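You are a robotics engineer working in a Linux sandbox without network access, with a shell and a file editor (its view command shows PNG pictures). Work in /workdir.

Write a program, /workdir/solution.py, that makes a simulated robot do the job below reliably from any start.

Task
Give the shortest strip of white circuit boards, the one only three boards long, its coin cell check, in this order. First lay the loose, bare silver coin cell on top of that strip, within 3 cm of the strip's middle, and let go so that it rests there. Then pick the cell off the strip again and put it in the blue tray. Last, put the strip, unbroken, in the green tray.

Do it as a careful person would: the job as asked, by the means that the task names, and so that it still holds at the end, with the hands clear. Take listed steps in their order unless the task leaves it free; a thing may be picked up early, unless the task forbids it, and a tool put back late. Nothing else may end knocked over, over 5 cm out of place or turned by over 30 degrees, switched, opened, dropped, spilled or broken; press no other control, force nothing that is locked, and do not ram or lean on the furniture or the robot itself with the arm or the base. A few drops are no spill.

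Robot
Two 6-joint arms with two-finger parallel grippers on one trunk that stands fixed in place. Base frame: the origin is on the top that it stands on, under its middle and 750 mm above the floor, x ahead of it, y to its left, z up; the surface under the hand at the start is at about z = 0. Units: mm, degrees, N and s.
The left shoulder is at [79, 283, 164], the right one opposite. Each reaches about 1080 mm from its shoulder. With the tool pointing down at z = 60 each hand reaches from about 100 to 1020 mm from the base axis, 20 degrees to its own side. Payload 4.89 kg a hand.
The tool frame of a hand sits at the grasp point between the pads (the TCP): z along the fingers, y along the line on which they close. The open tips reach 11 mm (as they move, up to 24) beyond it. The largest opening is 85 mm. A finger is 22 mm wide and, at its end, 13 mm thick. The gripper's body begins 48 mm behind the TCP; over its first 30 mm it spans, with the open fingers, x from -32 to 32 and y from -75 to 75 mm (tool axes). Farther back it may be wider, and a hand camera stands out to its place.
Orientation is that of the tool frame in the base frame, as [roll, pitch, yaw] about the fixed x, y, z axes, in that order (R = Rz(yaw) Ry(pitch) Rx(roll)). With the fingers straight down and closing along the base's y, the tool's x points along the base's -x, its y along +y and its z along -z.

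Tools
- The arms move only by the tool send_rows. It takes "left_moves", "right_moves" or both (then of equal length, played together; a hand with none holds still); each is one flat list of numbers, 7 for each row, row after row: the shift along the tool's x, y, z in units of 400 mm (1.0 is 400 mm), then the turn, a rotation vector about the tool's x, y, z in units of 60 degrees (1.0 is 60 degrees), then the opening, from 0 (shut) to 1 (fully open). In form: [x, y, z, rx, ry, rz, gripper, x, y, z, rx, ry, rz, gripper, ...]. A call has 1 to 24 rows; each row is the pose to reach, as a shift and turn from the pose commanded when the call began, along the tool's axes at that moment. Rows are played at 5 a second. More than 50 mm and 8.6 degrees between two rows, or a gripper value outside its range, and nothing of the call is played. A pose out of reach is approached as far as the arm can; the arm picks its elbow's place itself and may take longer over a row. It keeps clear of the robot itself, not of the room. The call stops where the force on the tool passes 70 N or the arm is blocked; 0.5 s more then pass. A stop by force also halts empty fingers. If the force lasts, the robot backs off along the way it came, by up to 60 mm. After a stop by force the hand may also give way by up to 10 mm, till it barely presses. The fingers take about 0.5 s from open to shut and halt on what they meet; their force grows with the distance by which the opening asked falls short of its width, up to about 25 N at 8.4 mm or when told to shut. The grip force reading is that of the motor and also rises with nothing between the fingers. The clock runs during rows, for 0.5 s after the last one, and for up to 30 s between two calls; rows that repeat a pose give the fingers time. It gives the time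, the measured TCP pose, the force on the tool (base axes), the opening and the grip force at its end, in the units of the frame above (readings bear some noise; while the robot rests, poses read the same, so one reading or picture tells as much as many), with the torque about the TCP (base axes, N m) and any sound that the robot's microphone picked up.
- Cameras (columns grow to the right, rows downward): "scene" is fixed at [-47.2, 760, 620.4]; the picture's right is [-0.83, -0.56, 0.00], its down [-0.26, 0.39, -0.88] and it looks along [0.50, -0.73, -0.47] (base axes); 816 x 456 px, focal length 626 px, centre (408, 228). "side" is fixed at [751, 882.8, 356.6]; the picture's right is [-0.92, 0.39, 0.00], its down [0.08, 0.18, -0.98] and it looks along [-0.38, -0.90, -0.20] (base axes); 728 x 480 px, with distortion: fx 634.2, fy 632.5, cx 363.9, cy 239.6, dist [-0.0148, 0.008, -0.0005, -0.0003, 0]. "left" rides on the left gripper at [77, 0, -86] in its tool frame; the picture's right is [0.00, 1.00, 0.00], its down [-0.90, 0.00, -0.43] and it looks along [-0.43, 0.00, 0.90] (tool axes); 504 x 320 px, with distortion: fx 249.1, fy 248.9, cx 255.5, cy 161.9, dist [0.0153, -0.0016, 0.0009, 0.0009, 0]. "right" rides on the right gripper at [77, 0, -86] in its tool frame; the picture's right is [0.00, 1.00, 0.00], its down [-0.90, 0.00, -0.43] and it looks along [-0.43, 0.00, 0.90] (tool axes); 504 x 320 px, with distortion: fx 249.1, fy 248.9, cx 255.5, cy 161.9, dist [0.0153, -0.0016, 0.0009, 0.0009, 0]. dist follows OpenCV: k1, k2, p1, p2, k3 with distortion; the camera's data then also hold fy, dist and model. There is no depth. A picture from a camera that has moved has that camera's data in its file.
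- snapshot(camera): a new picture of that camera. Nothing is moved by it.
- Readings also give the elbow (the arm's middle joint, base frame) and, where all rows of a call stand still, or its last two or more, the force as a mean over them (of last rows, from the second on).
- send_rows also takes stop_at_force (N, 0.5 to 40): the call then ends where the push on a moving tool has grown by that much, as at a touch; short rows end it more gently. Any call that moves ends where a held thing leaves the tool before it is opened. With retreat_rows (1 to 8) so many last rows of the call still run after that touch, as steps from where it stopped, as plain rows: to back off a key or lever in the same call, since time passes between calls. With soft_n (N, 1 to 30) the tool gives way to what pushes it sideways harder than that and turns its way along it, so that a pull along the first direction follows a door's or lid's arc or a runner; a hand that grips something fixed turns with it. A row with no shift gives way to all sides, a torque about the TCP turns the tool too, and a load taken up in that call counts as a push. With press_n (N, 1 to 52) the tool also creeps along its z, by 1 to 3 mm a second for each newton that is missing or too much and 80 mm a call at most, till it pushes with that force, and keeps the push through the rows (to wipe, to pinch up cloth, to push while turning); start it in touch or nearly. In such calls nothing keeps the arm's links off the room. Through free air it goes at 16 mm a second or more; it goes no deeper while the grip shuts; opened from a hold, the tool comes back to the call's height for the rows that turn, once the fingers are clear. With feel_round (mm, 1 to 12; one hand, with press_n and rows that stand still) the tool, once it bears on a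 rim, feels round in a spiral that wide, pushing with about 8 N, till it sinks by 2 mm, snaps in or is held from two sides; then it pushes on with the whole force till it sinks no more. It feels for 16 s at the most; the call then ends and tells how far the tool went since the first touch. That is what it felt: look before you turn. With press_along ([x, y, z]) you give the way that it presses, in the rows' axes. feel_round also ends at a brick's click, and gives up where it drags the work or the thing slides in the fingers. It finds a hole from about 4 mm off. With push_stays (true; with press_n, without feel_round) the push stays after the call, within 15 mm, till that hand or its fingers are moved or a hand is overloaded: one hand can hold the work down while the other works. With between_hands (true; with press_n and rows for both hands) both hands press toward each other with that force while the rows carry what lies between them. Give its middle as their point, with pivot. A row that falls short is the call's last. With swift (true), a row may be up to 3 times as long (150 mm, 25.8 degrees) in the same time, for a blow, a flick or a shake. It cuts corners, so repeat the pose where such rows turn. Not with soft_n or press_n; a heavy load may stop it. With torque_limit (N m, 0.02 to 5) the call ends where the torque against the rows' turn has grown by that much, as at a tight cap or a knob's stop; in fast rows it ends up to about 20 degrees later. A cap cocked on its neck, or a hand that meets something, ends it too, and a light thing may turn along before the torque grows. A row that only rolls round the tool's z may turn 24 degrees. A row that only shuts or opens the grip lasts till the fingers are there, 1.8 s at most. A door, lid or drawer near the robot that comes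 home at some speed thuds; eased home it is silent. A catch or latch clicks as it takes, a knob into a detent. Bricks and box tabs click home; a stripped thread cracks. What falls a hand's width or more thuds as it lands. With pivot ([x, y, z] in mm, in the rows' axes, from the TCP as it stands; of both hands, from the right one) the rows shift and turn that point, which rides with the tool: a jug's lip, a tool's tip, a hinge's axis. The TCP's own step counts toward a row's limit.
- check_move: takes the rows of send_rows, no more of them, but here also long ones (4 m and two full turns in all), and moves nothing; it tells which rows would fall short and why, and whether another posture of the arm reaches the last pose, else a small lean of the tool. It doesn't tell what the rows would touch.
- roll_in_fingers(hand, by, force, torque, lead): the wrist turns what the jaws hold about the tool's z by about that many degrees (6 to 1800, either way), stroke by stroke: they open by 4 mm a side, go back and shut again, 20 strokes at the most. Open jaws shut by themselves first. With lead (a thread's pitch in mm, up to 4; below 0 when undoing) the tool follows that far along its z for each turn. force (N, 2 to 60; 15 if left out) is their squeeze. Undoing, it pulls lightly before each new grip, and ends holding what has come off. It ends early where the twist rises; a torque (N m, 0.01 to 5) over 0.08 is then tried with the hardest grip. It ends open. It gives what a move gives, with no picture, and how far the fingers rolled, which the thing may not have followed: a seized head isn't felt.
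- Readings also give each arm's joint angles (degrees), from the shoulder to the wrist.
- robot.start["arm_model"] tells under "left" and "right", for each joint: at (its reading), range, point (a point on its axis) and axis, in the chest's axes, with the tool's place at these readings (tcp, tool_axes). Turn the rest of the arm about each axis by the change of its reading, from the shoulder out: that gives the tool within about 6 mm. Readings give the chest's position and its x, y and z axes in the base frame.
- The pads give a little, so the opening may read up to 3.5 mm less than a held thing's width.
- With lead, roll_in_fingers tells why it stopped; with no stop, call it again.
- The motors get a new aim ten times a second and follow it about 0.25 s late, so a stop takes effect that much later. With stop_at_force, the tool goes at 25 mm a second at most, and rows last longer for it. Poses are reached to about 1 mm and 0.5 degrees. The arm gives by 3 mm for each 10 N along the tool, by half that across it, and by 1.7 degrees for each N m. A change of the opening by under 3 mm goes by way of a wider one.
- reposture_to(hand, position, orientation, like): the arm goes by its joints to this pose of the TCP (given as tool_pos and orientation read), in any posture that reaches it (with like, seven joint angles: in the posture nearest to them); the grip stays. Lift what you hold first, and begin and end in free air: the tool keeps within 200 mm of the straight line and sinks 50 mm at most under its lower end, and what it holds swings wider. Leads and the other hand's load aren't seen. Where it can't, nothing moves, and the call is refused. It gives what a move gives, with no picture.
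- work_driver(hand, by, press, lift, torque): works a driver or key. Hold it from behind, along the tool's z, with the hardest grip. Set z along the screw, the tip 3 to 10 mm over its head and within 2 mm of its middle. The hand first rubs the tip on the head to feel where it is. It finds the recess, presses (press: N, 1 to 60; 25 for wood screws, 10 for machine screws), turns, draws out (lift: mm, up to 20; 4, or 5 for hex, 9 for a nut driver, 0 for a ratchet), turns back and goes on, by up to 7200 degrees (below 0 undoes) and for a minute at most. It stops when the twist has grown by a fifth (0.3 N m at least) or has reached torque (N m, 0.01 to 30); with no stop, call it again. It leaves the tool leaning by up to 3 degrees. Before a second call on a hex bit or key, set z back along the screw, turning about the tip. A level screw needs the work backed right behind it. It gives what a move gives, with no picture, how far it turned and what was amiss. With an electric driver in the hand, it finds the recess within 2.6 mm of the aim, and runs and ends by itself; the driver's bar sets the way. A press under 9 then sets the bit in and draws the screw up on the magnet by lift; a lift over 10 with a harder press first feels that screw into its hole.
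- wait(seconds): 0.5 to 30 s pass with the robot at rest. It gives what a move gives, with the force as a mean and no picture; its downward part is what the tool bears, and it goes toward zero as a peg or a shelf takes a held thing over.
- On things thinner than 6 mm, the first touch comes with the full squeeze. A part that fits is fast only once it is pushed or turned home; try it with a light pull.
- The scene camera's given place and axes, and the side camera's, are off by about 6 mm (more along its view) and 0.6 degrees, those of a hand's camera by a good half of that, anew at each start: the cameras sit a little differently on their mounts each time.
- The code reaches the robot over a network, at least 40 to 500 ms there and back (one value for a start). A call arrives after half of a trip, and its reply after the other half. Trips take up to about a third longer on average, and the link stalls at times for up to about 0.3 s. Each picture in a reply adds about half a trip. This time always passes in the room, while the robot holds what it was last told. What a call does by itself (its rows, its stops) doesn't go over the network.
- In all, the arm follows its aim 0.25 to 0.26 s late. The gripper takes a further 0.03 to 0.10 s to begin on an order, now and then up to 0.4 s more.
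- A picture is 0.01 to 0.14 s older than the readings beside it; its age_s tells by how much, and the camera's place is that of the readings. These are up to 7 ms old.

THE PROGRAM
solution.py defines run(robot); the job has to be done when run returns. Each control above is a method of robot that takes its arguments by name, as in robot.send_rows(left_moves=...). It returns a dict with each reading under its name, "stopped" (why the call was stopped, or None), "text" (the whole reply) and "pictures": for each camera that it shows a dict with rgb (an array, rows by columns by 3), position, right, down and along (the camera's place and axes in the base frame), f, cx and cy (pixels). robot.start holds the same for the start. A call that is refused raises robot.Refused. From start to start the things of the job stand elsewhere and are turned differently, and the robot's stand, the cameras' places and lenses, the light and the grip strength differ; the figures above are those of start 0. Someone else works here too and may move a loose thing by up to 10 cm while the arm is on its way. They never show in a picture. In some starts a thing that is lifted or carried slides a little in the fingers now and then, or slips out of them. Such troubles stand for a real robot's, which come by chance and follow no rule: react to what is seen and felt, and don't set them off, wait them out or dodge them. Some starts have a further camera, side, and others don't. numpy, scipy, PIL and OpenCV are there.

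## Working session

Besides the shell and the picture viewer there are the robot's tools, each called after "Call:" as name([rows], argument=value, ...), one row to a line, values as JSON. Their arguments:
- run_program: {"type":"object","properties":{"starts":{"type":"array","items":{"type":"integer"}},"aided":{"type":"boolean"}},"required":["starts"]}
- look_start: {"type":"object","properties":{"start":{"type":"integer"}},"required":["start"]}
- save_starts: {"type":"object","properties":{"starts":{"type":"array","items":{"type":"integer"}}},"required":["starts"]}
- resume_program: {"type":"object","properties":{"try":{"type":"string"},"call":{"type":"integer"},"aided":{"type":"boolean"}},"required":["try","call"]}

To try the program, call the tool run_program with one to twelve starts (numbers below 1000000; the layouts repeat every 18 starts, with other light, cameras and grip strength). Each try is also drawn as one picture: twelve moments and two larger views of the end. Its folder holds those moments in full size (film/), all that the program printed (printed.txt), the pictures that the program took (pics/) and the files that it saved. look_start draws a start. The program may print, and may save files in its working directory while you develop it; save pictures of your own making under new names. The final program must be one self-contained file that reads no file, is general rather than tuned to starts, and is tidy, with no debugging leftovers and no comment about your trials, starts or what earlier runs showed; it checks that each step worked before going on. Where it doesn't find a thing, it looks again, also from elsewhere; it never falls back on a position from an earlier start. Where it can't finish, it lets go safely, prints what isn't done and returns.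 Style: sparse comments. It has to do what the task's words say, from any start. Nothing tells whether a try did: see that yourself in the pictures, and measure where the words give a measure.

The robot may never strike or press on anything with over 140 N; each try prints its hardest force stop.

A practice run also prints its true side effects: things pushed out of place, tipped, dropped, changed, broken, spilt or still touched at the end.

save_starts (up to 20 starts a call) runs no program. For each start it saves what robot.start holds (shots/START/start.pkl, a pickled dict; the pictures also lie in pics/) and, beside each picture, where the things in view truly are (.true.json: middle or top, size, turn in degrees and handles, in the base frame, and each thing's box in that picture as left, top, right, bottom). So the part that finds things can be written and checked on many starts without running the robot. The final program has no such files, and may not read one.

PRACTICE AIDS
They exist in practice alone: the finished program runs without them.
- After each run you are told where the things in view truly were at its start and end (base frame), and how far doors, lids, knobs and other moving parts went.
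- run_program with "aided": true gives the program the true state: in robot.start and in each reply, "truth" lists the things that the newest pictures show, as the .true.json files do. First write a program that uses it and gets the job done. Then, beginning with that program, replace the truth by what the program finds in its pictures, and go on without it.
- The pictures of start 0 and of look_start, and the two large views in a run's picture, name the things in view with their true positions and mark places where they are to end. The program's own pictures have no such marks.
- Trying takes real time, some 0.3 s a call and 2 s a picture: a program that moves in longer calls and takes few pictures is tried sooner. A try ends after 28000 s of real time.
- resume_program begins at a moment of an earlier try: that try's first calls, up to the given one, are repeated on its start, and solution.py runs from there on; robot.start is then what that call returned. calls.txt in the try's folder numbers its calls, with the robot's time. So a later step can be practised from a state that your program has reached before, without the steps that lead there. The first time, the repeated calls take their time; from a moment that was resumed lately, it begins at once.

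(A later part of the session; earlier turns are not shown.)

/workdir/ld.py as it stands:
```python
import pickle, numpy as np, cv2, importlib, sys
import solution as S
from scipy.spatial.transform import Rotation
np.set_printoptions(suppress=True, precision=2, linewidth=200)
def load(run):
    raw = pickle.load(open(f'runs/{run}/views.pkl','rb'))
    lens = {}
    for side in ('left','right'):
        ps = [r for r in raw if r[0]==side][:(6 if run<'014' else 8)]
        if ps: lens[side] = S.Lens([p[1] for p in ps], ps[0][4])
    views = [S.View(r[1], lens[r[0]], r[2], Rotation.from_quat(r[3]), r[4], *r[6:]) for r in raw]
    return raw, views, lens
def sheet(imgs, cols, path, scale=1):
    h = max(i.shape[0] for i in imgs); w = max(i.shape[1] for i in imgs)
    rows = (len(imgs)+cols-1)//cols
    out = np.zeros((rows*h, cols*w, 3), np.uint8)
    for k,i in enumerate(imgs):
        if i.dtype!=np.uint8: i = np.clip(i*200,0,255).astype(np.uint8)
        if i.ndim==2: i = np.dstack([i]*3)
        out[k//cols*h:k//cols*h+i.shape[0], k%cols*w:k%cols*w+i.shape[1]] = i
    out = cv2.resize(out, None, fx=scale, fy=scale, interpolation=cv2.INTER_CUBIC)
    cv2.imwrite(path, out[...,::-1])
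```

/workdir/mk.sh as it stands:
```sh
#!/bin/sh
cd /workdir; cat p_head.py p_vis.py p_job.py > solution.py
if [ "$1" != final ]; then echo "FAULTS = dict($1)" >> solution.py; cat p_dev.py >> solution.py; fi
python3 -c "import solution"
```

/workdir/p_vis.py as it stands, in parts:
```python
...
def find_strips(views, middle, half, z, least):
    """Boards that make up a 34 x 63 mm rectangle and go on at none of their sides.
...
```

```bash
cd /workdir && cat > t24.py <<'E'
from ld import *
imgs=[]
for run,idx in (('016_start31',range(24,32)),('016_start29',range(28,36))):
    raw,views,lens=load(run)
    for i in idx:
        if i>=len(raw): continue
        r=raw[i]; t=r[5]['shortest circuit board strip']; c=np.array(t[0])
        P=S.find_strips([views[i]],c[:2],110,c[2]+3,0.0)
        print(run,i,r[2].round(),t,[(p.xy.round(),p.yaw,round(p.score,2)) for p in P])
        imgs.append(r[1]['rgb'])
sheet(imgs,4,'v/a.png',0.8)
E
python3 t24.py
```

```text
016_start31 24 [664. -69. 264.] ([511.0, 135.0, 3.0], 10.0, 180) [(array([621.,  25.]), -60.0, 0.21), (array([583., 195.]), -60.0, 0.1), (array([581.,  51.]), 10.0, 0.09)]
016_start31 25 [527. 140. 173.] ([511.0, 135.0, 3.0], 10.0, 180) [(array([511., 133.]), 10.0, 0.63), (array([437.,  57.]), -70.0, 0.32), (array([561., 147.]), -10.0, 0.2)]
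016_start31 26 [509. 134.  76.] ([511.0, 135.0, 3.0], 10.0, 180) [(array([511., 137.]), 10.0, 0.59), (array([603., 185.]), -90.0, 0.23), (array([561., 171.]), -10.0, 0.13)]
016_start31 27 [578. 115. 172.] ([532.0, 100.0, 3.0], -153.0, 0) [(array([532.,  98.]), 30.0, 0.58), (array([562., 150.]), 0.0, 0.19), (array([562.,  70.]), 0.0, 0.17)]
016_start31 28 [556.  94. 170.] ([532.0, 100.0, 3.0], -153.0, 0) [(array([532., 102.]), 30.0, 0.51), (array([428.,  60.]), -80.0, 0.19), (array([572., 152.]), 20.0, 0.16)]
016_start31 29 [530. 136. 170.] ([532.0, 100.0, 3.0], -153.0, 0) [(array([532., 100.]), 30.0, 0.55), (array([440.,  60.]), -70.0, 0.23), (array([566.,  64.]), -10.0, 0.23)]
016_start31 30 [509. 115. 172.] ([532.0, 100.0, 3.0], -153.0, 0) [(array([532., 100.]), 30.0, 0.48), (array([572., 142.]), 30.0, 0.16), (array([430.,  64.]), -90.0, 0.14)]
016_start31 31 [ 611. -292.  231.] ([532.0, 100.0, 3.0], -153.0, 0) [(array([642.,  -4.]), -70.0, 0.04)]
016_start29 28 [665. -69. 263.] ([510.0, 135.0, 3.0], 10.0, 180) [(array([620.,  27.]), -60.0, 0.23), (array([614., 201.]), 60.0, 0.11), (array([574.,  55.]), 10.0, 0.09)]
016_start29 29 [527. 140. 174.] ([510.0, 135.0, 3.0], 10.0, 180) [(array([508., 135.]), 10.0, 0.69), (array([440.,  61.]), -70.0, 0.25), (array([560., 169.]), -10.0, 0.23)]
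016_start29 30 [508. 135.  76.] ([510.0, 135.0, 3.0], 10.0, 180) [(array([510., 137.]), 10.0, 0.56), (array([604., 185.]), -90.0, 0.24), (array([400., 173.]), 0.0, 0.18)]
016_start29 31 [595. 105. 172.] ([612.0, 112.0, 7.0], 149.0, 0) [(array([612., 112.]), -30.0, 0.77), (array([606., 200.]), -90.0, 0.25), (array([552.,  94.]), 0.0, 0.19)]
016_start29 32 [576.  85. 171.] ([612.0, 112.0, 7.0], 149.0, 0) [(array([612., 112.]), -30.0, 0.82), (array([702.,  54.]), 0.0, 0.28), (array([702.,  94.]), 0.0, 0.24)]
016_start29 33 [531. 137. 171.] ([612.0, 112.0, 7.0], 149.0, 0) [(array([610., 112.]), -30.0, 0.45), (array([558., 166.]), -10.0, 0.23), (array([578.,   2.]), -10.0, 0.2)]
016_start29 34 [509. 118. 170.] ([612.0, 112.0, 7.0], 149.0, 0) [(array([612., 112.]), -30.0, 0.82), (array([554., 140.]), 0.0, 0.21), (array([602., 190.]), -90.0, 0.2)]
016_start29 35 [ 611. -290.  233.] ([612.0, 112.0, 7.0], 149.0, 0) [(array([704.,   8.]), 0.0, 0.06)]
```

View /workdir/v/a.png

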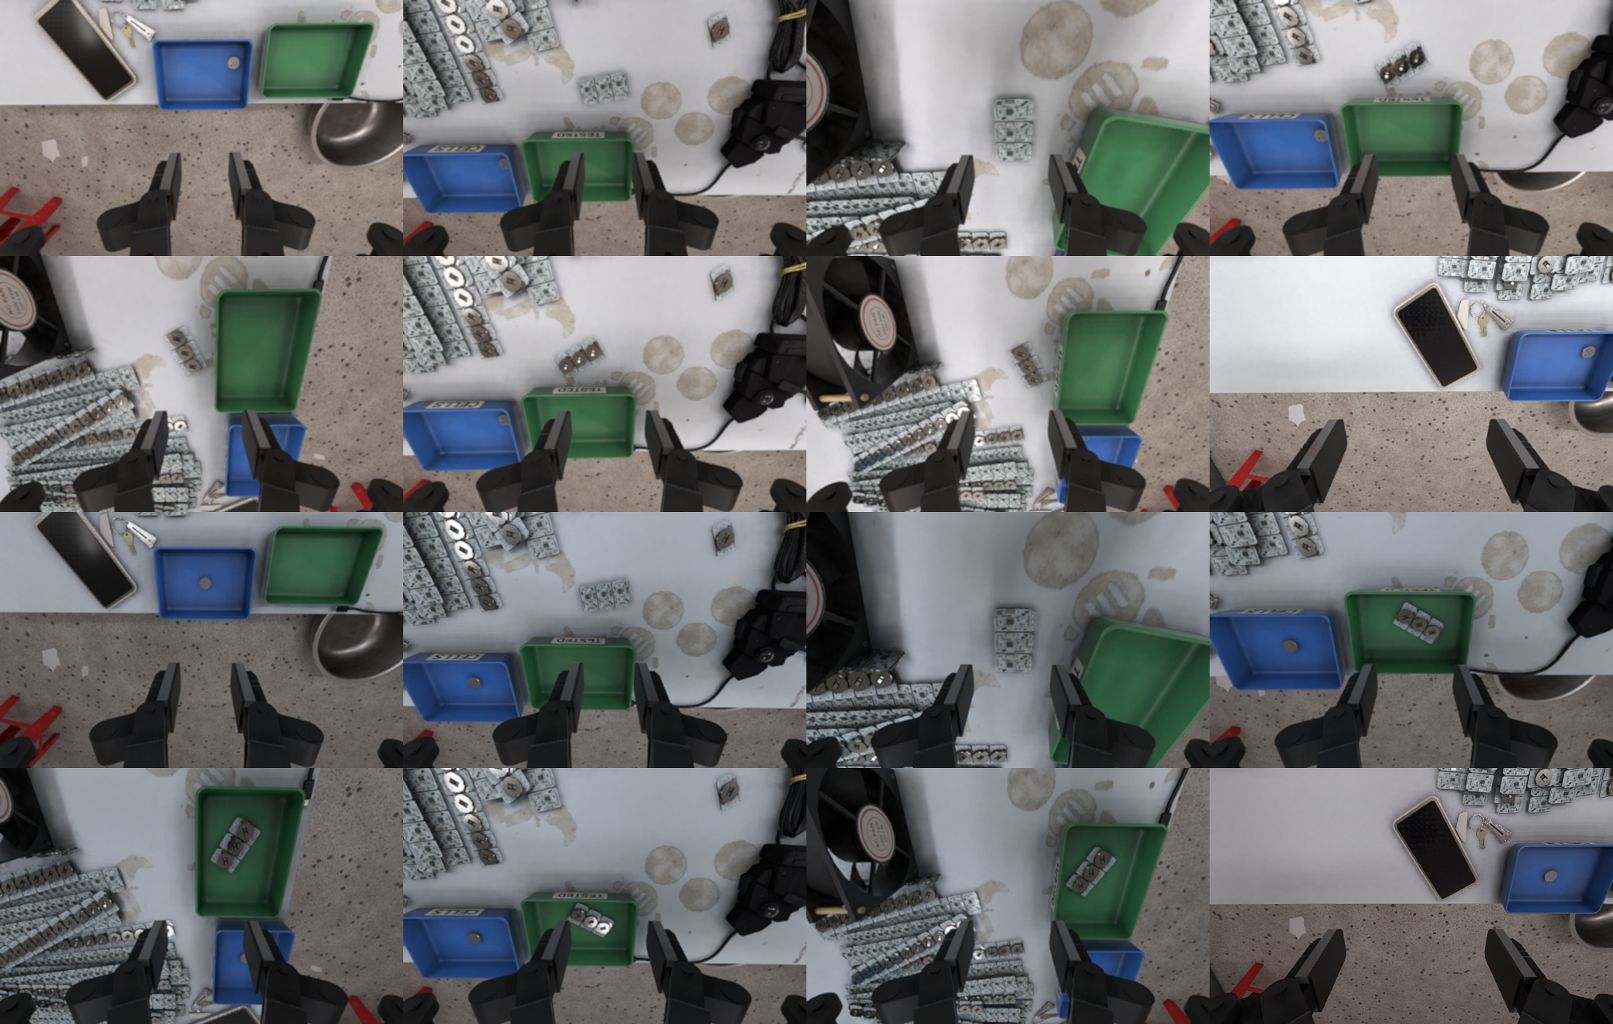

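```bash
cd /workdir && ./mk.sh
```

```text
(no output)
```

Call:
run_program(starts=[54,55,39,40,49,38], aided=true)

```text
start 54: the program ran to its end; ended at 1651 s after 666 calls; force stops 0; side effects: none; picture: runs/017_start54/film.png
truly, at the start (base frame, mm): coin cell middle [279.0, 102.0, 2.0], turned 171.0 degrees; shortest circuit board strip middle [510.0, 87.0, 3.0], turned 9.0 degrees; parts tray middle [645.0, -120.0, 18.0], turned 90.0 degrees; parts tray middle [625.0, 50.0, 18.0], turned 90.0 degrees; camera rig middle [564.0, 327.0, 22.0], turned 90.0 degrees; camera lead middle [466.0, 365.0, 12.0]; camera lead middle [464.0, 353.0, 11.0]; camera lead middle [495.0, 296.0, 3.0]; clipper lever middle [575.0, -215.0, 7.0], turned to -0.0 degrees (shut 0.0, open 35.0); camera lead middle [473.0, 369.0, 3.0]; nail clipper middle [574.0, -216.0, 3.0], turned to 0.0 degrees (shut -100.0, open 100.0); key bunch middle [562.0, -249.0, 2.0], turned 90.0 degrees; record button middle [385.0, 383.0, 42.0], slid to -0.0 (shut 0.0, open 2.0); door key middle [585.0, -238.0, 1.0], turned to 0.0 degrees (shut -100.0, open 100.0); plastic pry pick middle [569.0, -271.0, 2.0], turned 90.0 degrees; strip of 12 circuit boards middle [505.0, 462.0, 3.0], turned -123.0 degrees
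truly, at the end (base frame, mm): coin cell middle [405.0, 98.0, 2.0], turned 48.0 degrees; shortest circuit board strip middle [510.0, 87.0, 3.0], turned 9.0 degrees; parts tray middle [645.0, -120.0, 18.0], turned 90.0 degrees; parts tray middle [625.0, 50.0, 18.0], turned 90.0 degrees; fume fan middle [363.0, 115.0, 60.0], turned 92.0 degrees; fan rotor middle [362.0, 115.0, 60.0], turned to 0.0 degrees (shut 0.0, open 360.0); strip of 6 circuit boards middle [352.0, 50.0, 17.0], turned -86.0 degrees; strip of 9 circuit boards middle [314.0, 4.0, 8.0], turned 107.0 degrees; strip of 12 circuit boards middle [340.0, -11.0, 3.0], turned -77.0 degrees; strip of 8 circuit boards middle [345.0, -32.0, 7.0], turned -77.0 degrees; strip of 10 circuit boards middle [349.0, -59.0, 9.0], turned -78.0 degrees; strip of 11 circuit boards middle [349.0, -67.0, 16.0], turned 120.0 degrees; fan plug middle [200.0, 150.0, 53.0], turned 90.0 degrees; small circuit board middle [443.0, 221.0, 3.0], turned -155.0 degrees; strip of 9 circuit boards middle [330.0, -66.0, 3.0], turned 100.0 degrees; strip of 14 circuit boards middle [385.0, -91.0, 3.0], turned 100.0 degrees
truly, parts that move: clipper lever turns from 0 (shut) to 35 (open) degrees: -0 at the start, -0 to -0 on the way, -0 at the end; nail clipper turns from -100 (shut) to 100 (open) degrees: 0 at the start, 0 to 0 on the way, 0 at the end; record button slides from 0 (shut) to 2 (open) mm: -0 at the start, -0 to -0 on the way, -0 at the end; door key turns from -100 (shut) to 100 (open) degrees: 0 at the start, 0 to 0 on the way, 0 at the end; fan rotor turns from 0 (shut) to 360 (open) degrees: 0 at the start, 0 to 0 on the way, 0 at the end; socket switch turns from -11 (shut) to 11 (open) degrees: -11 at the start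, -11 to -11 on the way, -11 at the end
The cell slipped out of the fingers.
Stopped: the cell does not get onto the strip. Not done: lay the cell on the strip; put the cell in the blue tray; put the strip in the green tray; see that the cell is still in the blue tray.

start 55: the program ran to its end; ended at 298 s after 125 calls; force stops 0; side effects: none; picture: runs/017_start55/film.png
truly, at the start (base frame, mm): coin cell middle [466.0, 83.0, 2.0], turned 146.0 degrees; shortest circuit board strip middle [560.0, -13.0, 3.0], turned 9.0 degrees; parts tray middle [695.0, -220.0, 18.0], turned 90.0 degrees; parts tray middle [675.0, -50.0, 18.0], turned 90.0 degrees; camera rig middle [614.0, 227.0, 22.0], turned 90.0 degrees; camera lead middle [545.0, 197.0, 3.0]; camera lead middle [730.0, 120.0, 3.0]; camera lead middle [516.0, 265.0, 12.0]; camera lead middle [514.0, 254.0, 11.0]; camera lead middle [523.0, 269.0, 3.0]; bundled lead middle [481.0, 194.0, 11.0], turned 90.0 degrees; plastic pry pick middle [619.0, -371.0, 2.0], turned 90.0 degrees; mobile phone middle [659.0, -404.0, 5.0], turned 122.0 degrees; clipper lever middle [625.0, -315.0, 7.0], turned to -0.0 degrees (shut 0.0, open 35.0); key bunch middle [613.0, -349.0, 2.0], turned 90.0 degrees; small circuit board middle [493.0, 121.0, 3.0], turned -155.0 degrees
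truly, at the end (base frame, mm): coin cell middle [695.0, -222.0, 6.0], turned 147.0 degrees; shortest circuit board strip middle [677.0, -53.0, 7.0], turned 0.0 degrees; parts tray middle [695.0, -220.0, 18.0], turned 90.0 degrees; parts tray middle [675.0, -50.0, 18.0], turned 90.0 degrees; strip of 7 circuit boards middle [491.0, 475.0, 22.0], turned -127.0 degrees; clipper lever middle [625.0, -315.0, 7.0], turned to -0.0 degrees (shut 0.0, open 35.0); nail clipper middle [624.0, -316.0, 3.0], turned to 0.0 degrees (shut -100.0, open 100.0); door key middle [636.0, -337.0, 1.0], turned to 0.0 degrees (shut -100.0, open 100.0); strip of 13 circuit boards middle [526.0, 452.0, 16.0], turned -123.0 degrees; key bunch middle [613.0, -349.0, 2.0], turned 90.0 degrees; strip of 13 circuit boards middle [543.0, 440.0, 9.0], turned -125.0 degrees; tester arm middle [362.0, 657.0, 55.0], turned to -40.0 degrees (shut -40.0, open 0.0); plastic pry pick middle [619.0, -371.0, 2.0], turned 90.0 degrees; mobile phone middle [659.0, -404.0, 5.0], turned 122.0 degrees; power bank lead middle [414.0, 355.0, 6.0]; strip of 14 circuit boards middle [559.0, 469.0, 3.0], turned 54.0 degrees
truly, parts that move: clipper lever turns from 0 (shut) to 35 (open) degrees: -0 at the start, -0 to -0 on the way, -0 at the end; door key turns from -100 (shut) to 100 (open) degrees: 0 at the start, 0 to 0 on the way, 0 at the end; nail clipper turns from -100 (shut) to 100 (open) degrees: 0 at the start, 0 to 0 on the way, 0 at the end; tester arm turns from -40 (shut) to 0 (open) degrees: -40 at the start, -40 to -40 on the way, -40 at the end; fan rotor turns from 0 (shut) to 360 (open) degrees: 0 at the start, 0 to 0 on the way, 0 at the end; record button slides from 0 (shut) to 2 (open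) mm: -0 at the start, -0 to -0 on the way, -0 at the end; socket switch turns from -11 (shut) to 11 (open) degrees: -11 at the start, -11 to -11 on the way, -11 at the end; key link turns from -80 (shut) to 80 (open) degrees: 0 at the start, 0 to 0 on the way, 0 at the end
Done: the cell was laid on the strip and is in the blue tray; the strip is in the green tray.

start 39: the program ran to its end; ended at 221 s after 107 calls; force stops 0; side effects: none; picture: runs/017_start39/film.png
truly, at the start (base frame, mm): coin cell middle [487.0, 202.0, 2.0], turned 47.0 degrees; shortest circuit board strip middle [560.0, 137.0, 3.0], turned 9.0 degrees; parts tray middle [695.0, -70.0, 18.0], turned 90.0 degrees; parts tray middle [675.0, 100.0, 18.0], turned 90.0 degrees; fume fan middle [413.0, 165.0, 60.0], turned 92.0 degrees; fan rotor middle [412.0, 165.0, 60.0], turned to 0.0 degrees (shut 0.0, open 360.0); small circuit board middle [493.0, 271.0, 3.0], turned -155.0 degrees; bundled lead middle [481.0, 344.0, 11.0], turned 90.0 degrees; record button middle [435.0, 433.0, 42.0], slid to -0.0 (shut 0.0, open 2.0); camera lead middle [514.0, 403.0, 11.0]; camera rig middle [614.0, 377.0, 22.0], turned 90.0 degrees; fan cord middle [330.0, 299.0, 24.0]; clipper lever middle [625.0, -165.0, 7.0], turned to -0.0 degrees (shut 0.0, open 35.0); camera lead middle [516.0, 415.0, 12.0]; strip of 14 circuit boards middle [423.0, -101.0, 17.0], turned -82.0 degrees; strip of 13 circuit boards middle [416.0, -168.0, 27.0], turned 74.0 degrees
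truly, at the end (base frame, mm): coin cell middle [692.0, -70.0, 6.0], turned 37.0 degrees; shortest circuit board strip middle [676.0, 100.0, 7.0], turned 0.0 degrees; parts tray middle [696.0, -70.0, 18.0], turned 90.0 degrees; parts tray middle [675.0, 100.0, 18.0], turned 90.0 degrees; clipper lever middle [625.0, -165.0, 7.0], turned to -0.0 degrees (shut 0.0, open 35.0); nail clipper middle [624.0, -166.0, 3.0], turned to 0.0 degrees (shut -100.0, open 100.0); parts tray middle [460.0, -560.0, 18.0], turned 87.0 degrees; door key middle [635.0, -188.0, 1.0], turned to 0.0 degrees (shut -100.0, open 100.0); key bunch middle [612.0, -199.0, 2.0], turned 90.0 degrees; plastic pry pick middle [619.0, -221.0, 2.0], turned 90.0 degrees; mobile phone middle [659.0, -254.0, 5.0], turned 122.0 degrees; camera lead plug middle [739.0, 170.0, 3.0], turned 90.0 degrees; strip of 14 circuit boards middle [422.0, -236.0, 3.0], turned -93.0 degrees; strip of 15 circuit boards middle [442.0, -121.0, 4.0], turned -87.0 degrees; strip of 15 circuit boards middle [431.0, -98.0, 9.0], turned -87.0 degrees; strip of 14 circuit boards middle [423.0, -101.0, 17.0], turned -82.0 degrees
truly, parts that move: fan rotor turns from 0 (shut) to 360 (open) degrees: 0 at the start, 0 to 0 on the way, 0 at the end; record button slides from 0 (shut) to 2 (open) mm: -0 at the start, -0 to -0 on the way, -0 at the end; clipper lever turns from 0 (shut) to 35 (open) degrees: -0 at the start, -0 to -0 on the way, -0 at the end; door key turns from -100 (shut) to 100 (open) degrees: 0 at the start, 0 to 0 on the way, 0 at the end; nail clipper turns from -100 (shut) to 100 (open) degrees: 0 at the start, 0 to 0 on the way, 0 at the end; socket switch turns from -11 (shut) to 11 (open) degrees: -11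 at the start, -11 to -11 on the way, -11 at the end; key link turns from -80 (shut) to 80 (open) degrees: 0 at the start, 0 to 0 on the way, 0 at the end; clipper link turns from -80 (shut) to 80 (open) degrees: 0 at the start, 0 to 0 on the way, 0 at the end
Done: the cell was laid on the strip and is in the blue tray; the strip is in the green tray.

start 40: the program ran to its end; ended at 269 s after 107 calls; force stops 0; side effects: none; picture: runs/017_start40/film.png
truly, at the start (base frame, mm): coin cell middle [585.0, 310.0, 2.0], turned -26.0 degrees; shortest circuit board strip middle [510.0, 187.0, 3.0], turned 9.0 degrees; parts tray middle [645.0, -20.0, 18.0], turned 90.0 degrees; parts tray middle [625.0, 150.0, 18.0], turned 90.0 degrees; clipper lever middle [575.0, -115.0, 7.0], turned to -0.0 degrees (shut 0.0, open 35.0); nail clipper middle [574.0, -116.0, 3.0], turned to 0.0 degrees (shut -100.0, open 100.0); door key middle [585.0, -137.0, 1.0], turned to 0.0 degrees (shut -100.0, open 100.0); key bunch middle [562.0, -149.0, 2.0], turned 90.0 degrees; plastic pry pick middle [569.0, -171.0, 2.0], turned 90.0 degrees; fume fan middle [363.0, 216.0, 60.0], turned 92.0 degrees; fan rotor middle [362.0, 216.0, 60.0], turned to 0.0 degrees (shut 0.0, open 360.0); mobile phone middle [609.0, -204.0, 5.0], turned 122.0 degrees; strip of 14 circuit boards middle [380.0, -110.0, 16.0], turned -91.0 degrees; strip of 13 circuit boards middle [366.0, -117.0, 27.0], turned 74.0 degrees; strip of 13 circuit boards middle [387.0, -146.0, 15.0], turned -94.0 degrees; strip of 14 circuit boards middle [390.0, -115.0, 9.0], turned 91.0 degrees
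truly, at the end (base frame, mm): coin cell middle [644.0, -19.0, 6.0], turned -107.0 degrees; shortest circuit board strip middle [623.0, 150.0, 7.0], turned 0.0 degrees; parts tray middle [645.0, -20.0, 18.0], turned 90.0 degrees; parts tray middle [625.0, 150.0, 18.0], turned 90.0 degrees; parts tray middle [410.0, -510.0, 18.0], turned 87.0 degrees; clipper lever middle [575.0, -115.0, 7.0], turned to -0.0 degrees (shut 0.0, open 35.0); nail clipper middle [574.0, -116.0, 3.0], turned to 0.0 degrees (shut -100.0, open 100.0); door key middle [585.0, -137.0, 1.0], turned to 0.0 degrees (shut -100.0, open 100.0); key bunch middle [562.0, -149.0, 2.0], turned 90.0 degrees; plastic pry pick middle [569.0, -171.0, 2.0], turned 90.0 degrees; mobile phone middle [609.0, -204.0, 5.0], turned 122.0 degrees; camera lead plug middle [689.0, 221.0, 3.0], turned 90.0 degrees; strip of 15 circuit boards middle [392.0, -71.0, 4.0], turned -87.0 degrees; strip of 15 circuit boards middle [381.0, -48.0, 9.0], turned -87.0 degrees; strip of 14 circuit boards middle [373.0, -51.0, 17.0], turned -82.0 degrees; strip of 14 circuit boards middle [383.0, -27.0, 3.0], turned -82.0 degrees
truly, parts that move: clipper lever turns from 0 (shut) to 35 (open) degrees: -0 at the start, -0 to -0 on the way, -0 at the end; nail clipper turns from -100 (shut) to 100 (open) degrees: 0 at the start, 0 to 0 on the way, 0 at the end; door key turns from -100 (shut) to 100 (open) degrees: 0 at the start, 0 to 0 on the way, 0 at the end; fan rotor turns from 0 (shut) to 360 (open) degrees: 0 at the start, 0 to 0 on the way, 0 at the end; record button slides from 0 (shut) to 2 (open) mm: -0 at the start, -0 to -0 on the way, -0 at the end; socket switch turns from -11 (shut) to 11 (open) degrees: -11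 at the start, -11 to -11 on the way, -11 at the end; key link turns from -80 (shut) to 80 (open) degrees: 0 at the start, 0 to 0 on the way, 0 at the end
Done: the cell was laid on the strip and is in the blue tray; the strip is in the green tray.

start 49: the program ran to its end; ended at 259 s after 108 calls; force stops 0; side effects: none; picture: runs/017_start49/film.png
truly, at the start (base frame, mm): coin cell middle [608.0, 285.0, 2.0], turned 156.0 degrees; shortest circuit board strip middle [510.0, 137.0, 3.0], turned 9.0 degrees; parts tray middle [645.0, -70.0, 18.0], turned 90.0 degrees; parts tray middle [625.0, 100.0, 18.0], turned 90.0 degrees; clipper lever middle [575.0, -165.0, 7.0], turned to -0.0 degrees (shut 0.0, open 35.0); nail clipper middle [574.0, -166.0, 3.0], turned to 0.0 degrees (shut -100.0, open 100.0); key bunch middle [562.0, -199.0, 2.0], turned 90.0 degrees; door key middle [585.0, -188.0, 1.0], turned to 0.0 degrees (shut -100.0, open 100.0); camera rig middle [564.0, 377.0, 22.0], turned 90.0 degrees; plastic pry pick middle [569.0, -221.0, 2.0], turned 90.0 degrees; camera lead middle [466.0, 415.0, 12.0]; camera lead middle [464.0, 403.0, 11.0]; mobile phone middle [609.0, -254.0, 5.0], turned 122.0 degrees; strip of 13 circuit boards middle [366.0, -168.0, 27.0], turned 74.0 degrees; strip of 14 circuit boards middle [379.0, -160.0, 16.0], turned -91.0 degrees; camera lead middle [473.0, 419.0, 3.0]
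truly, at the end (base frame, mm): coin cell middle [641.0, -71.0, 6.0], turned 36.0 degrees; shortest circuit board strip middle [624.0, 98.0, 7.0], turned 0.0 degrees; parts tray middle [645.0, -70.0, 18.0], turned 90.0 degrees; parts tray middle [625.0, 100.0, 18.0], turned 90.0 degrees; clipper lever middle [575.0, -165.0, 7.0], turned to -0.0 degrees (shut 0.0, open 35.0); nail clipper middle [574.0, -166.0, 3.0], turned to 0.0 degrees (shut -100.0, open 100.0); parts tray middle [410.0, -560.0, 18.0], turned 87.0 degrees; door key middle [585.0, -188.0, 1.0], turned to 0.0 degrees (shut -100.0, open 100.0); key bunch middle [562.0, -199.0, 2.0], turned 90.0 degrees; plastic pry pick middle [569.0, -221.0, 2.0], turned 90.0 degrees; mobile phone middle [609.0, -254.0, 5.0], turned 122.0 degrees; camera lead plug middle [689.0, 170.0, 3.0], turned 90.0 degrees; strip of 15 circuit boards middle [392.0, -121.0, 4.0], turned -87.0 degrees; strip of 15 circuit boards middle [381.0, -98.0, 9.0], turned -87.0 degrees; strip of 14 circuit boards middle [373.0, -101.0, 17.0], turned -82.0 degrees; strip of 14 circuit boards middle [383.0, -77.0, 3.0], turned -82.0 degrees
truly, parts that move: clipper lever turns from 0 (shut) to 35 (open) degrees: -0 at the start, -0 to -0 on the way, -0 at the end; nail clipper turns from -100 (shut) to 100 (open) degrees: 0 at the start, 0 to 0 on the way, 0 at the end; door key turns from -100 (shut) to 100 (open) degrees: 0 at the start, 0 to 0 on the way, 0 at the end; record button slides from 0 (shut) to 2 (open) mm: -0 at the start, -0 to -0 on the way, -0 at the end; fan rotor turns from 0 (shut) to 360 (open) degrees: 0 at the start, 0 to 0 on the way, 0 at the end; socket switch turns from -11 (shut) to 11 (open) degrees: -11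 at the start, -11 to -11 on the way, -11 at the end; key link turns from -80 (shut) to 80 (open) degrees: 0 at the start, 0 to 0 on the way, 0 at the end
Done: the cell was laid on the strip and is in the blue tray; the strip is in the green tray.

start 38: the program ran to its end; ended at 221 s after 103 calls; force stops 0; side effects: none; picture: runs/017_start38/film.png
truly, at the start (base frame, mm): coin cell middle [534.0, 16.0, 2.0], turned 98.0 degrees; shortest circuit board strip middle [560.0, 87.0, 3.0], turned 9.0 degrees; parts tray middle [695.0, -120.0, 18.0], turned 90.0 degrees; parts tray middle [675.0, 50.0, 18.0], turned 90.0 degrees; camera rig middle [614.0, 327.0, 22.0], turned 90.0 degrees; camera lead middle [545.0, 296.0, 3.0]; small circuit board middle [493.0, 221.0, 3.0], turned -155.0 degrees; camera lead middle [514.0, 353.0, 11.0]; bundled lead middle [481.0, 294.0, 11.0], turned 90.0 degrees; camera lead middle [730.0, 220.0, 3.0]; camera lead middle [516.0, 365.0, 12.0]; camera lead middle [523.0, 369.0, 3.0]; record button middle [435.0, 383.0, 42.0], slid to -0.0 (shut 0.0, open 2.0); strip of 13 circuit boards middle [416.0, -218.0, 27.0], turned 74.0 degrees; fume fan middle [413.0, 115.0, 60.0], turned 92.0 degrees; fan rotor middle [412.0, 115.0, 60.0], turned to 0.0 degrees (shut 0.0, open 360.0)
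truly, at the end (base frame, mm): coin cell middle [657.0, -123.0, 6.0], turned 93.0 degrees; shortest circuit board strip middle [675.0, 47.0, 7.0], turned 0.0 degrees; parts tray middle [695.0, -120.0, 18.0], turned 90.0 degrees; parts tray middle [675.0, 50.0, 18.0], turned 90.0 degrees; record button middle [435.0, 383.0, 42.0], slid to -0.0 (shut 0.0, open 2.0); clipper lever middle [625.0, -215.0, 7.0], turned to -0.0 degrees (shut 0.0, open 35.0); nail clipper middle [624.0, -216.0, 3.0], turned to 0.0 degrees (shut -100.0, open 100.0); door key middle [635.0, -238.0, 1.0], turned to 0.0 degrees (shut -100.0, open 100.0); recorder box middle [439.0, 382.0, 21.0], turned 70.0 degrees; power bank lead middle [414.0, 454.0, 6.0]; strip of 7 circuit boards middle [491.0, 574.0, 22.0], turned -127.0 degrees; key bunch middle [612.0, -249.0, 2.0], turned 90.0 degrees; strip of 13 circuit boards middle [526.0, 552.0, 16.0], turned -123.0 degrees; strip of 10 circuit boards middle [537.0, 474.0, 9.0], turned -125.0 degrees; plastic pry pick middle [619.0, -271.0, 2.0], turned 90.0 degrees; strip of 13 circuit boards middle [544.0, 540.0, 9.0], turned -125.0 degrees
truly, parts that move: record button slides from 0 (shut) to 2 (open) mm: -0 at the start, -0 to -0 on the way, -0 at the end; fan rotor turns from 0 (shut) to 360 (open) degrees: 0 at the start, 0 to 0 on the way, 0 at the end; clipper lever turns from 0 (shut) to 35 (open) degrees: -0 at the start, -0 to -0 on the way, -0 at the end; door key turns from -100 (shut) to 100 (open) degrees: 0 at the start, 0 to 0 on the way, 0 at the end; nail clipper turns from -100 (shut) to 100 (open) degrees: 0 at the start, 0 to 0 on the way, 0 at the end; socket switch turns from -11 (shut) to 11 (open) degrees: -11 at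 the start, -11 to -11 on the way, -11 at the end
The cell slipped out of the fingers.
Done: the cell was laid on the strip and is in the blue tray; the strip is in the green tray.
```

```bash
cd /workdir; python3 ev.py 017 | cut -c1-700; grep -h route runs/017_start{55,39,40,49,38}/trace.txt | cut -c1-200; sed -n 1,140p runs/017_start54/trace.txt | cut -c1-190
```

```text
017_start38 strip110:0.69 cell110:0.71 cell8:0.84 strip12:0.66 strip8:0.66 | #69 LEFT, #74 cell  moved 13
017_start39 strip110:0.71 cell110:0.90 cell8:0.51 strip12:0.53 strip8:0.66 | #38 (196.5 G(-170,0,-8))
017_start40 strip110:0.65 cell110:0.71 cell8:0.55 strip12:0.52 strip8:0.65 | #38 (362.6 G(80,0,-4))
017_start49 strip110:0.71 cell110:0.89 cell8:0.45 strip12:0.59 strip8:0.65 | 
017_start54 strip110:0.69 cell110:0.32 cell8:0.38 cell30:0.33 | #49 LEFT, #55 cell  moved 11, #57 see_cell 110=None, #59 see_cell 110=None, #61 see_cell 110=None, #64 see_cell 30=None, #66 see_cell 30=None, #68 see_cell 30=None, #70 see_cell 30=None, #70 survey (, #106 see_cell 110=None, #108 see_cell 110=None, #111 see_cell 30=None, #113 see_cell 30=None, #115 see_cell 30=None, #117 see_cell 30=None, #120 (2439.3 G(40,0,4)), #123 back_off, #124 pick=F, #128 see_cell 110=None, #131 see_cell 110=None, #137 see_cell 110=None, #140 see_cell 30=None, #142 see_cell 30=None, #144 see_cell 30=None, #146 see_cell 30=None, #146 survey (, #187 see_cell 30=None, #189 see_cell 30=None, #191 see_cell 30=
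017_start55 strip110:0.71 cell110:0.89 cell8:0.57 strip12:0.50 strip8:0.68 | #38 (380.9 G(-140,-18,8)), #46 draw_out ([466.2  82.5] 0.0), #54 (98.7 G(-180,0,-8))
 154.1 #64        route [518.9  -5.9] [14 14 14 14 14 14 14 16 16 16 16 16 16 16 16 16 16 16 16 16 16]
 210.4 #85        route [ 621.8 -208.7] [16 16 16 16 16 14 14 14 14 45 45 45 45 45 45 45 45 45 45 45 45]
 266.1 #109        route [587.3 -42.3] [16 16 16 16 16 16 16 45 45 45 45 45 45 45 45 45 45 45 45 45 45]
 101.8 #47        route [499.2 198.1] [34 34 34 34 34 18 18 18 18 18 14 14 14 16 16 16 16 16 16 16 16]
 146.8 #68        route [607.5 -25.8] [16 16 16 16 16 14 14 14 14 14 15 45 45 45 45 45 45 45 45 45 45]
 193.0 #91        route [557.  125.3] [16 16 16 16 16 16 16 16 16 16 16 16 45 45 45 45 45 45 45 45 45]
 123.3 #47        route [498.5 233.3] [45 45 45 14 14 14 14 16 16 16 16 16 16 16 16 16 16 16 16 16 16]
 175.0 #68        route [557.2  23. ] [16 16 16 16 16 16 14 14 14 14 14 45 45 45 45 45 45 45 45 45 45]
 232.8 #91        route [536.5 161.3] [16 16 16 16 16 16 16 45 45 45 45 45 45 45 45 45 45 45 45 45 45]
 118.5 #47        route [540.2 229.3] [54 54 14 14 14 14 14 14 14 14 14 14 14 14 14 16 16 16 16 16 16]
 169.4 #69        route [555.4 -11.3] [16 16 16 16 16 16 14 14 14 14 14 45 45 45 45 45 45 45 45 45 45]
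 224.3 #92        route [522.9  92.3] [16 16 16 16 16 16 16 16 16 16 45 45 45 45 45 45 45 45 45 45 45]
  96.4 #46        route [559.8  54.9] [15 15 16 16 16 16 16 16 16 16 16 16 16 16 16 16 16 16 16 16 16]
 151.6 #67        route [ 619.6 -105.3] [16 16 16 16 16 14 14 14 14 45 45 45 45 45 45 45 45 45 45 45 45]
 193.3 #87        route [571.9  59.8] [16 16 16 16 16 16 16 16 16 16 45 45 45 45 45 45 45 45 45 45 45]
   0.0 #0  survey ()
   0.0 #0    use (.)
   1.9 #1      > l 6 [440.1, 480.0, 290.2] w 85.5 F -0.2 
   1.9 #1      TRUTH coin cel [279.0, 102.0, 2.0] 171.0 0
   1.9 #1      TRUTH shortest [510.0, 87.0, 3.0] 9.0 180
   3.7 #2    > r 6 [609.6, -290.4, 231.2] w 85.0 F -0.5 
   3.7 #3    snap 0
   5.9 #4    > r 7 [609.0, -89.8, 230.3] w 85.0 F -0.1 
   5.9 #5    snap 1
   7.7 #6    > r 5 [545.1, -59.7, 230.2] w 85.0 F 0.1 
   7.7 #7    snap 2
   9.9 #8    > r 7 [545.0, -260.5, 229.1] w 85.0 F -0.1 
   9.9 #9    snap 3
  12.1 #10    > r 7 [565.9, -480.0, 228.9] w 85.0 F 0.3 
  12.1 #11    snap 4
  13.9 #12    > r 5 [424.3, -480.2, 230.5] w 85.0 F 0.1 
  13.9 #13    snap 5
  16.1 #14    > r 7 [383.9, -259.2, 229.5] w 85.0 F -0.1 
  16.1 #15    snap 6
  18.1 #16    > r 6 [384.0, -69.8, 230.7] w 85.0 F -0.5 
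  18.1 #17    snap 7
  18.1 #17    use (.)
  21.5 #18      > r 12 [442.4, -481.3, 287.6] w 85.0 F 1.1 
  23.8 #19    > l 8 [609.5, 289.1, 229.4] w 85.5 F 0.4 
  23.8 #20    snap 8
  25.8 #21    > l 6 [610.1, 90.3, 230.5] w 85.5 F -0.2 
  25.8 #22    snap 9
  27.7 #23    > l 5 [544.6, 60.6, 230.3] w 85.5 F 0.4 
  27.7 #24    snap 10
  29.6 #25    > l 6 [544.3, 260.2, 230.1] w 85.5 F -0.5 
  29.6 #26    snap 11
  32.0 #27    > l 7 [564.6, 479.5, 230.5] w 85.5 F 0.4 
  32.0 #28    snap 12
  33.8 #29    > l 5 [424.3, 481.4, 227.9] w 85.5 F 0.3 
  33.8 #30    snap 13
  36.0 #31    > l 7 [383.5, 259.1, 230.2] w 85.5 F -0.7 
  36.0 #32    snap 14
  38.0 #33    > l 6 [384.5, 70.5, 230.0] w 85.5 F -0.4 
  38.0 #34    snap 15
  38.0 #34  cell_onto_strip ()
  38.0 #34    locate_strip ()
  47.0 #35      > l 6 [530.2, 85.7, 160.2] w 85.5 F -0.7 
  47.0 #36      snap 16
  47.0 #36      see_strip (. [510.  86.] 110) => P(508.0,86.0 y10 s0.71)
  47.0 #36    locate_cell ()
  79.4 #37      > l 7 [296.0, 103.1, 160.8] w 85.5 F -0.9 
  79.4 #38      snap 17
  79.4 #38      see_cell (. [276.2 102.5] 110) => P(277.5,101.2 y0 s0.70)
  79.4 #38    plan ([277.5 101.2] 0.0 cell ..) => (3.0 G(0,0,0))
  79.4 #38    pick (cell P(277.5,101.2 y0 s0.70) 0.0 G(0,0,0) .)
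  81.8 #39      > l 2 [277.3, 101.7, 161.1] w 85.5 F -0.1 
  83.4 #40      > l 3 [277.4, 101.7, 161.0] w 33.3 F 0.1 
  88.9 #41        > l 24 [277.8, 101.8, 50.1] w 33.3 F 0.7 
  89.9 #42        > l 2 [278.0, 101.9, 45.1] w 33.3 F 0.1 
  89.9 #42      descend ([277.5 101.2] 22.0 G(0,0,0)) => (False 21.9)
  89.9 #43      snap 18
  89.9 #43      see_cell (. [277.5 101.2] 8) => P(280.0,101.8 y0 s0.38)
  92.4 #44        > l 8 [279.8, 101.3, 33.6] w 33.3 F 0.5 
  92.4 #44      descend ([280.  101.8] 10.0 G(0,0,0)) => (False 10.4)
  94.5 #45        > l 10 [279.5, 101.3, 23.4] w 33.3 F 1.6 stopped in row 7 (left hand): the force on the tool changed by as much as was asked; the commanded pose now li
  94.5 #45      descend ([280.  101.8] -6.0 G(0,0,0)) => (True 0.2)
  97.3 #46      > l 9 [279.8, 101.4, 24.1] w 20.0 F 3.6 
  97.3 #46      TRUTH coin cel [279.0, 101.0, 2.0] 171.0 0
  98.9 #47      > l 5 [279.7, 101.4, 35.9] w 20.0 F 0.4 
  98.9 #47      TRUTH coin cel [279.0, 101.0, 13.0] 171.0 0
  98.9 #47    pick  => True
  98.9 #47    lay_on_strip ()
  98.9 #47      put_yaw ([508.  86.] 6.0 [ 10. 190.]) => -170.0
  98.9 #47      carry ([483.4  81.7] -170.0)
  98.9 #47        route [381.5  91.5] [ 34  53  96 104 142 142 142 142 142 142 142 142 142 142 134 104  96  59  45  45  45]
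 105.2 #48        > l 24 [381.5, 91.3, 165.8] w 19.6 F -0.5 
 105.2 #48        TRUTH coin cel [381.0, 92.0, 143.0] 98.0 0
 107.0 #49        > l 21 [406.6, 88.7, 165.9] w 12.5 F -0.3 stopped in row 7 (left hand): the held thing left the tool; the commanded pose is now the measured one heard: thud
 107.0 #49        TRUTH coin cel [405.0, 98.0, 2.0] 48.0 180
 108.9 #50        > l 5 [406.6, 88.7, 165.8] w 32.9 F 0.0 
 110.5 #51        > l 5 [406.4, 88.9, 181.1] w 32.9 F 0.5 
 110.5 #51      carry  => False
 110.5 #51    lay_on_strip  => False
 110.5 #51    locate_strip ()
 114.4 #52      > l 16 [528.4, 85.7, 173.9] w 32.9 F -0.1 
 114.4 #53      snap 19
 114.4 #53      see_strip (. [508.  86.] 110) => P(508.0,86.0 y10 s0.70)
 114.4 #53    locate_cell ()
 120.4 #54      > l 20 [391.5, 74.5, 172.9] w 32.9 F 0.5 
 120.4 #55      snap 20
 120.4 #55      see_cell (. [406.5  88.7] 110) => P(404.0,99.9 y0 s0.41)
 122.5 #56      > l 2 [393.1, 74.4, 172.6] w 32.9 F -0.9 
 122.5 #57      snap 21
 122.5 #57      see_cell (. [406.5  88.7] 110) => None
 155.3 #58      > l 19 [295.3, 103.4, 173.6] w 32.9 F 0.7 
 155.3 #59      snap 22
 155.3 #59      see_cell (. [276.2 102.5] 110) => None
 159.3 #60      > l 13 [276.2, 81.9, 173.2] w 32.9 F -0.2 
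 159.3 #61      snap 23
 159.3 #61      see_cell (. [276.2 102.5] 110) => None
 159.3 #61      use (.)
 163.0 #62        > l 13 [441.6, 480.0, 302.2] w 32.9 F 0.6 
 165.4 #63      > r 6 [320.5, -431.4, 161.1] w 85.0 F -0.2 
 165.4 #64      snap 24
 165.4 #64      see_cell (. [ 300.  -432.5] 30) => None
 169.9 #65      > r 13 [300.0, -453.4, 160.5] w 85.0 F -0.4 
 169.9 #66      snap 25
 169.9 #66      see_cell (. [ 300.  -432.5] 30) => None
 175.3 #67      > r 19 [629.2, 158.6, 158.8] w 85.0 F -0.6 
 175.3 #68      snap 26
 175.3 #68      see_cell (. [610.  157.5] 30) => None
 179.5 #69      > r 13 [608.8, 177.1, 161.4] w 85.0 F 0.0 
 179.5 #70      snap 27
 179.5 #70      see_cell (. [610.  157.5] 30) => None
 179.5 #70      survey ((0 0) 0.0)
 179.5 #70        use (.)
 183.6 #71        > r 14 [610.0, -290.4, 231.2] w 85.0 F -0.5 
 183.6 #72        snap 28
 185.8 #73        > r 7 [610.7, -90.2, 230.1] w 85.0 F 0.0 
 185.8 #74        snap 29
 187.7 #75        > r 5 [545.0, -60.3, 231.0] w 85.0 F 0.1 
 187.7 #76        snap 30
 189.7 #77        > r 6 [543.9, -259.4, 228.8] w 85.0 F -0.4 
 189.7 #78        snap 31
 191.9 #79        > r 7 [564.9, -479.3, 230.4] w 85.0 F 1.0 
 191.9 #80        snap 32
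 193.7 #81        > r 5 [424.9, -479.9, 229.9] w 85.0 F 0.0 
 193.7 #82        snap 33
 195.9 #83        > r 7 [384.8, -261.7, 229.7] w 85.0 F -0.3 
 195.9 #84        snap 34
 197.8 #85        > r 6 [385.2, -68.0, 229.7] w 85.0 F -0.2 
 197.8 #86        snap 35
 197.8 #86        use (.)
 201.1 #87          > r 12 [438.9, -481.2, 293.2] w 85.0 F 0.1 
 202.7 #88        > l 3 [441.6, 479.7, 302.2] w 85.3 F -1.2 
 204.9 #89        > l 8 [610.4, 290.5, 228.5] w 85.3 F 0.6 
 204.9 #90        snap 36
 207.2 #91        > l 7 [611.1, 90.1, 232.1] w 85.3 F -0.6 
 207.2 #92        snap 37
 209.0 #93        > l 5 [544.7, 60.8, 229.6] w 85.3 F -0.2 
 209.0 #94        snap 38
 211.0 #95        > l 6 [543.6, 260.2, 228.2] w 85.3 F 0.0 
 211.0 #96        snap 39
 213.3 #97        > l 7 [564.3, 479.0, 230.7] w 85.3 F -0.7 
 213.3 #98        snap 40
```

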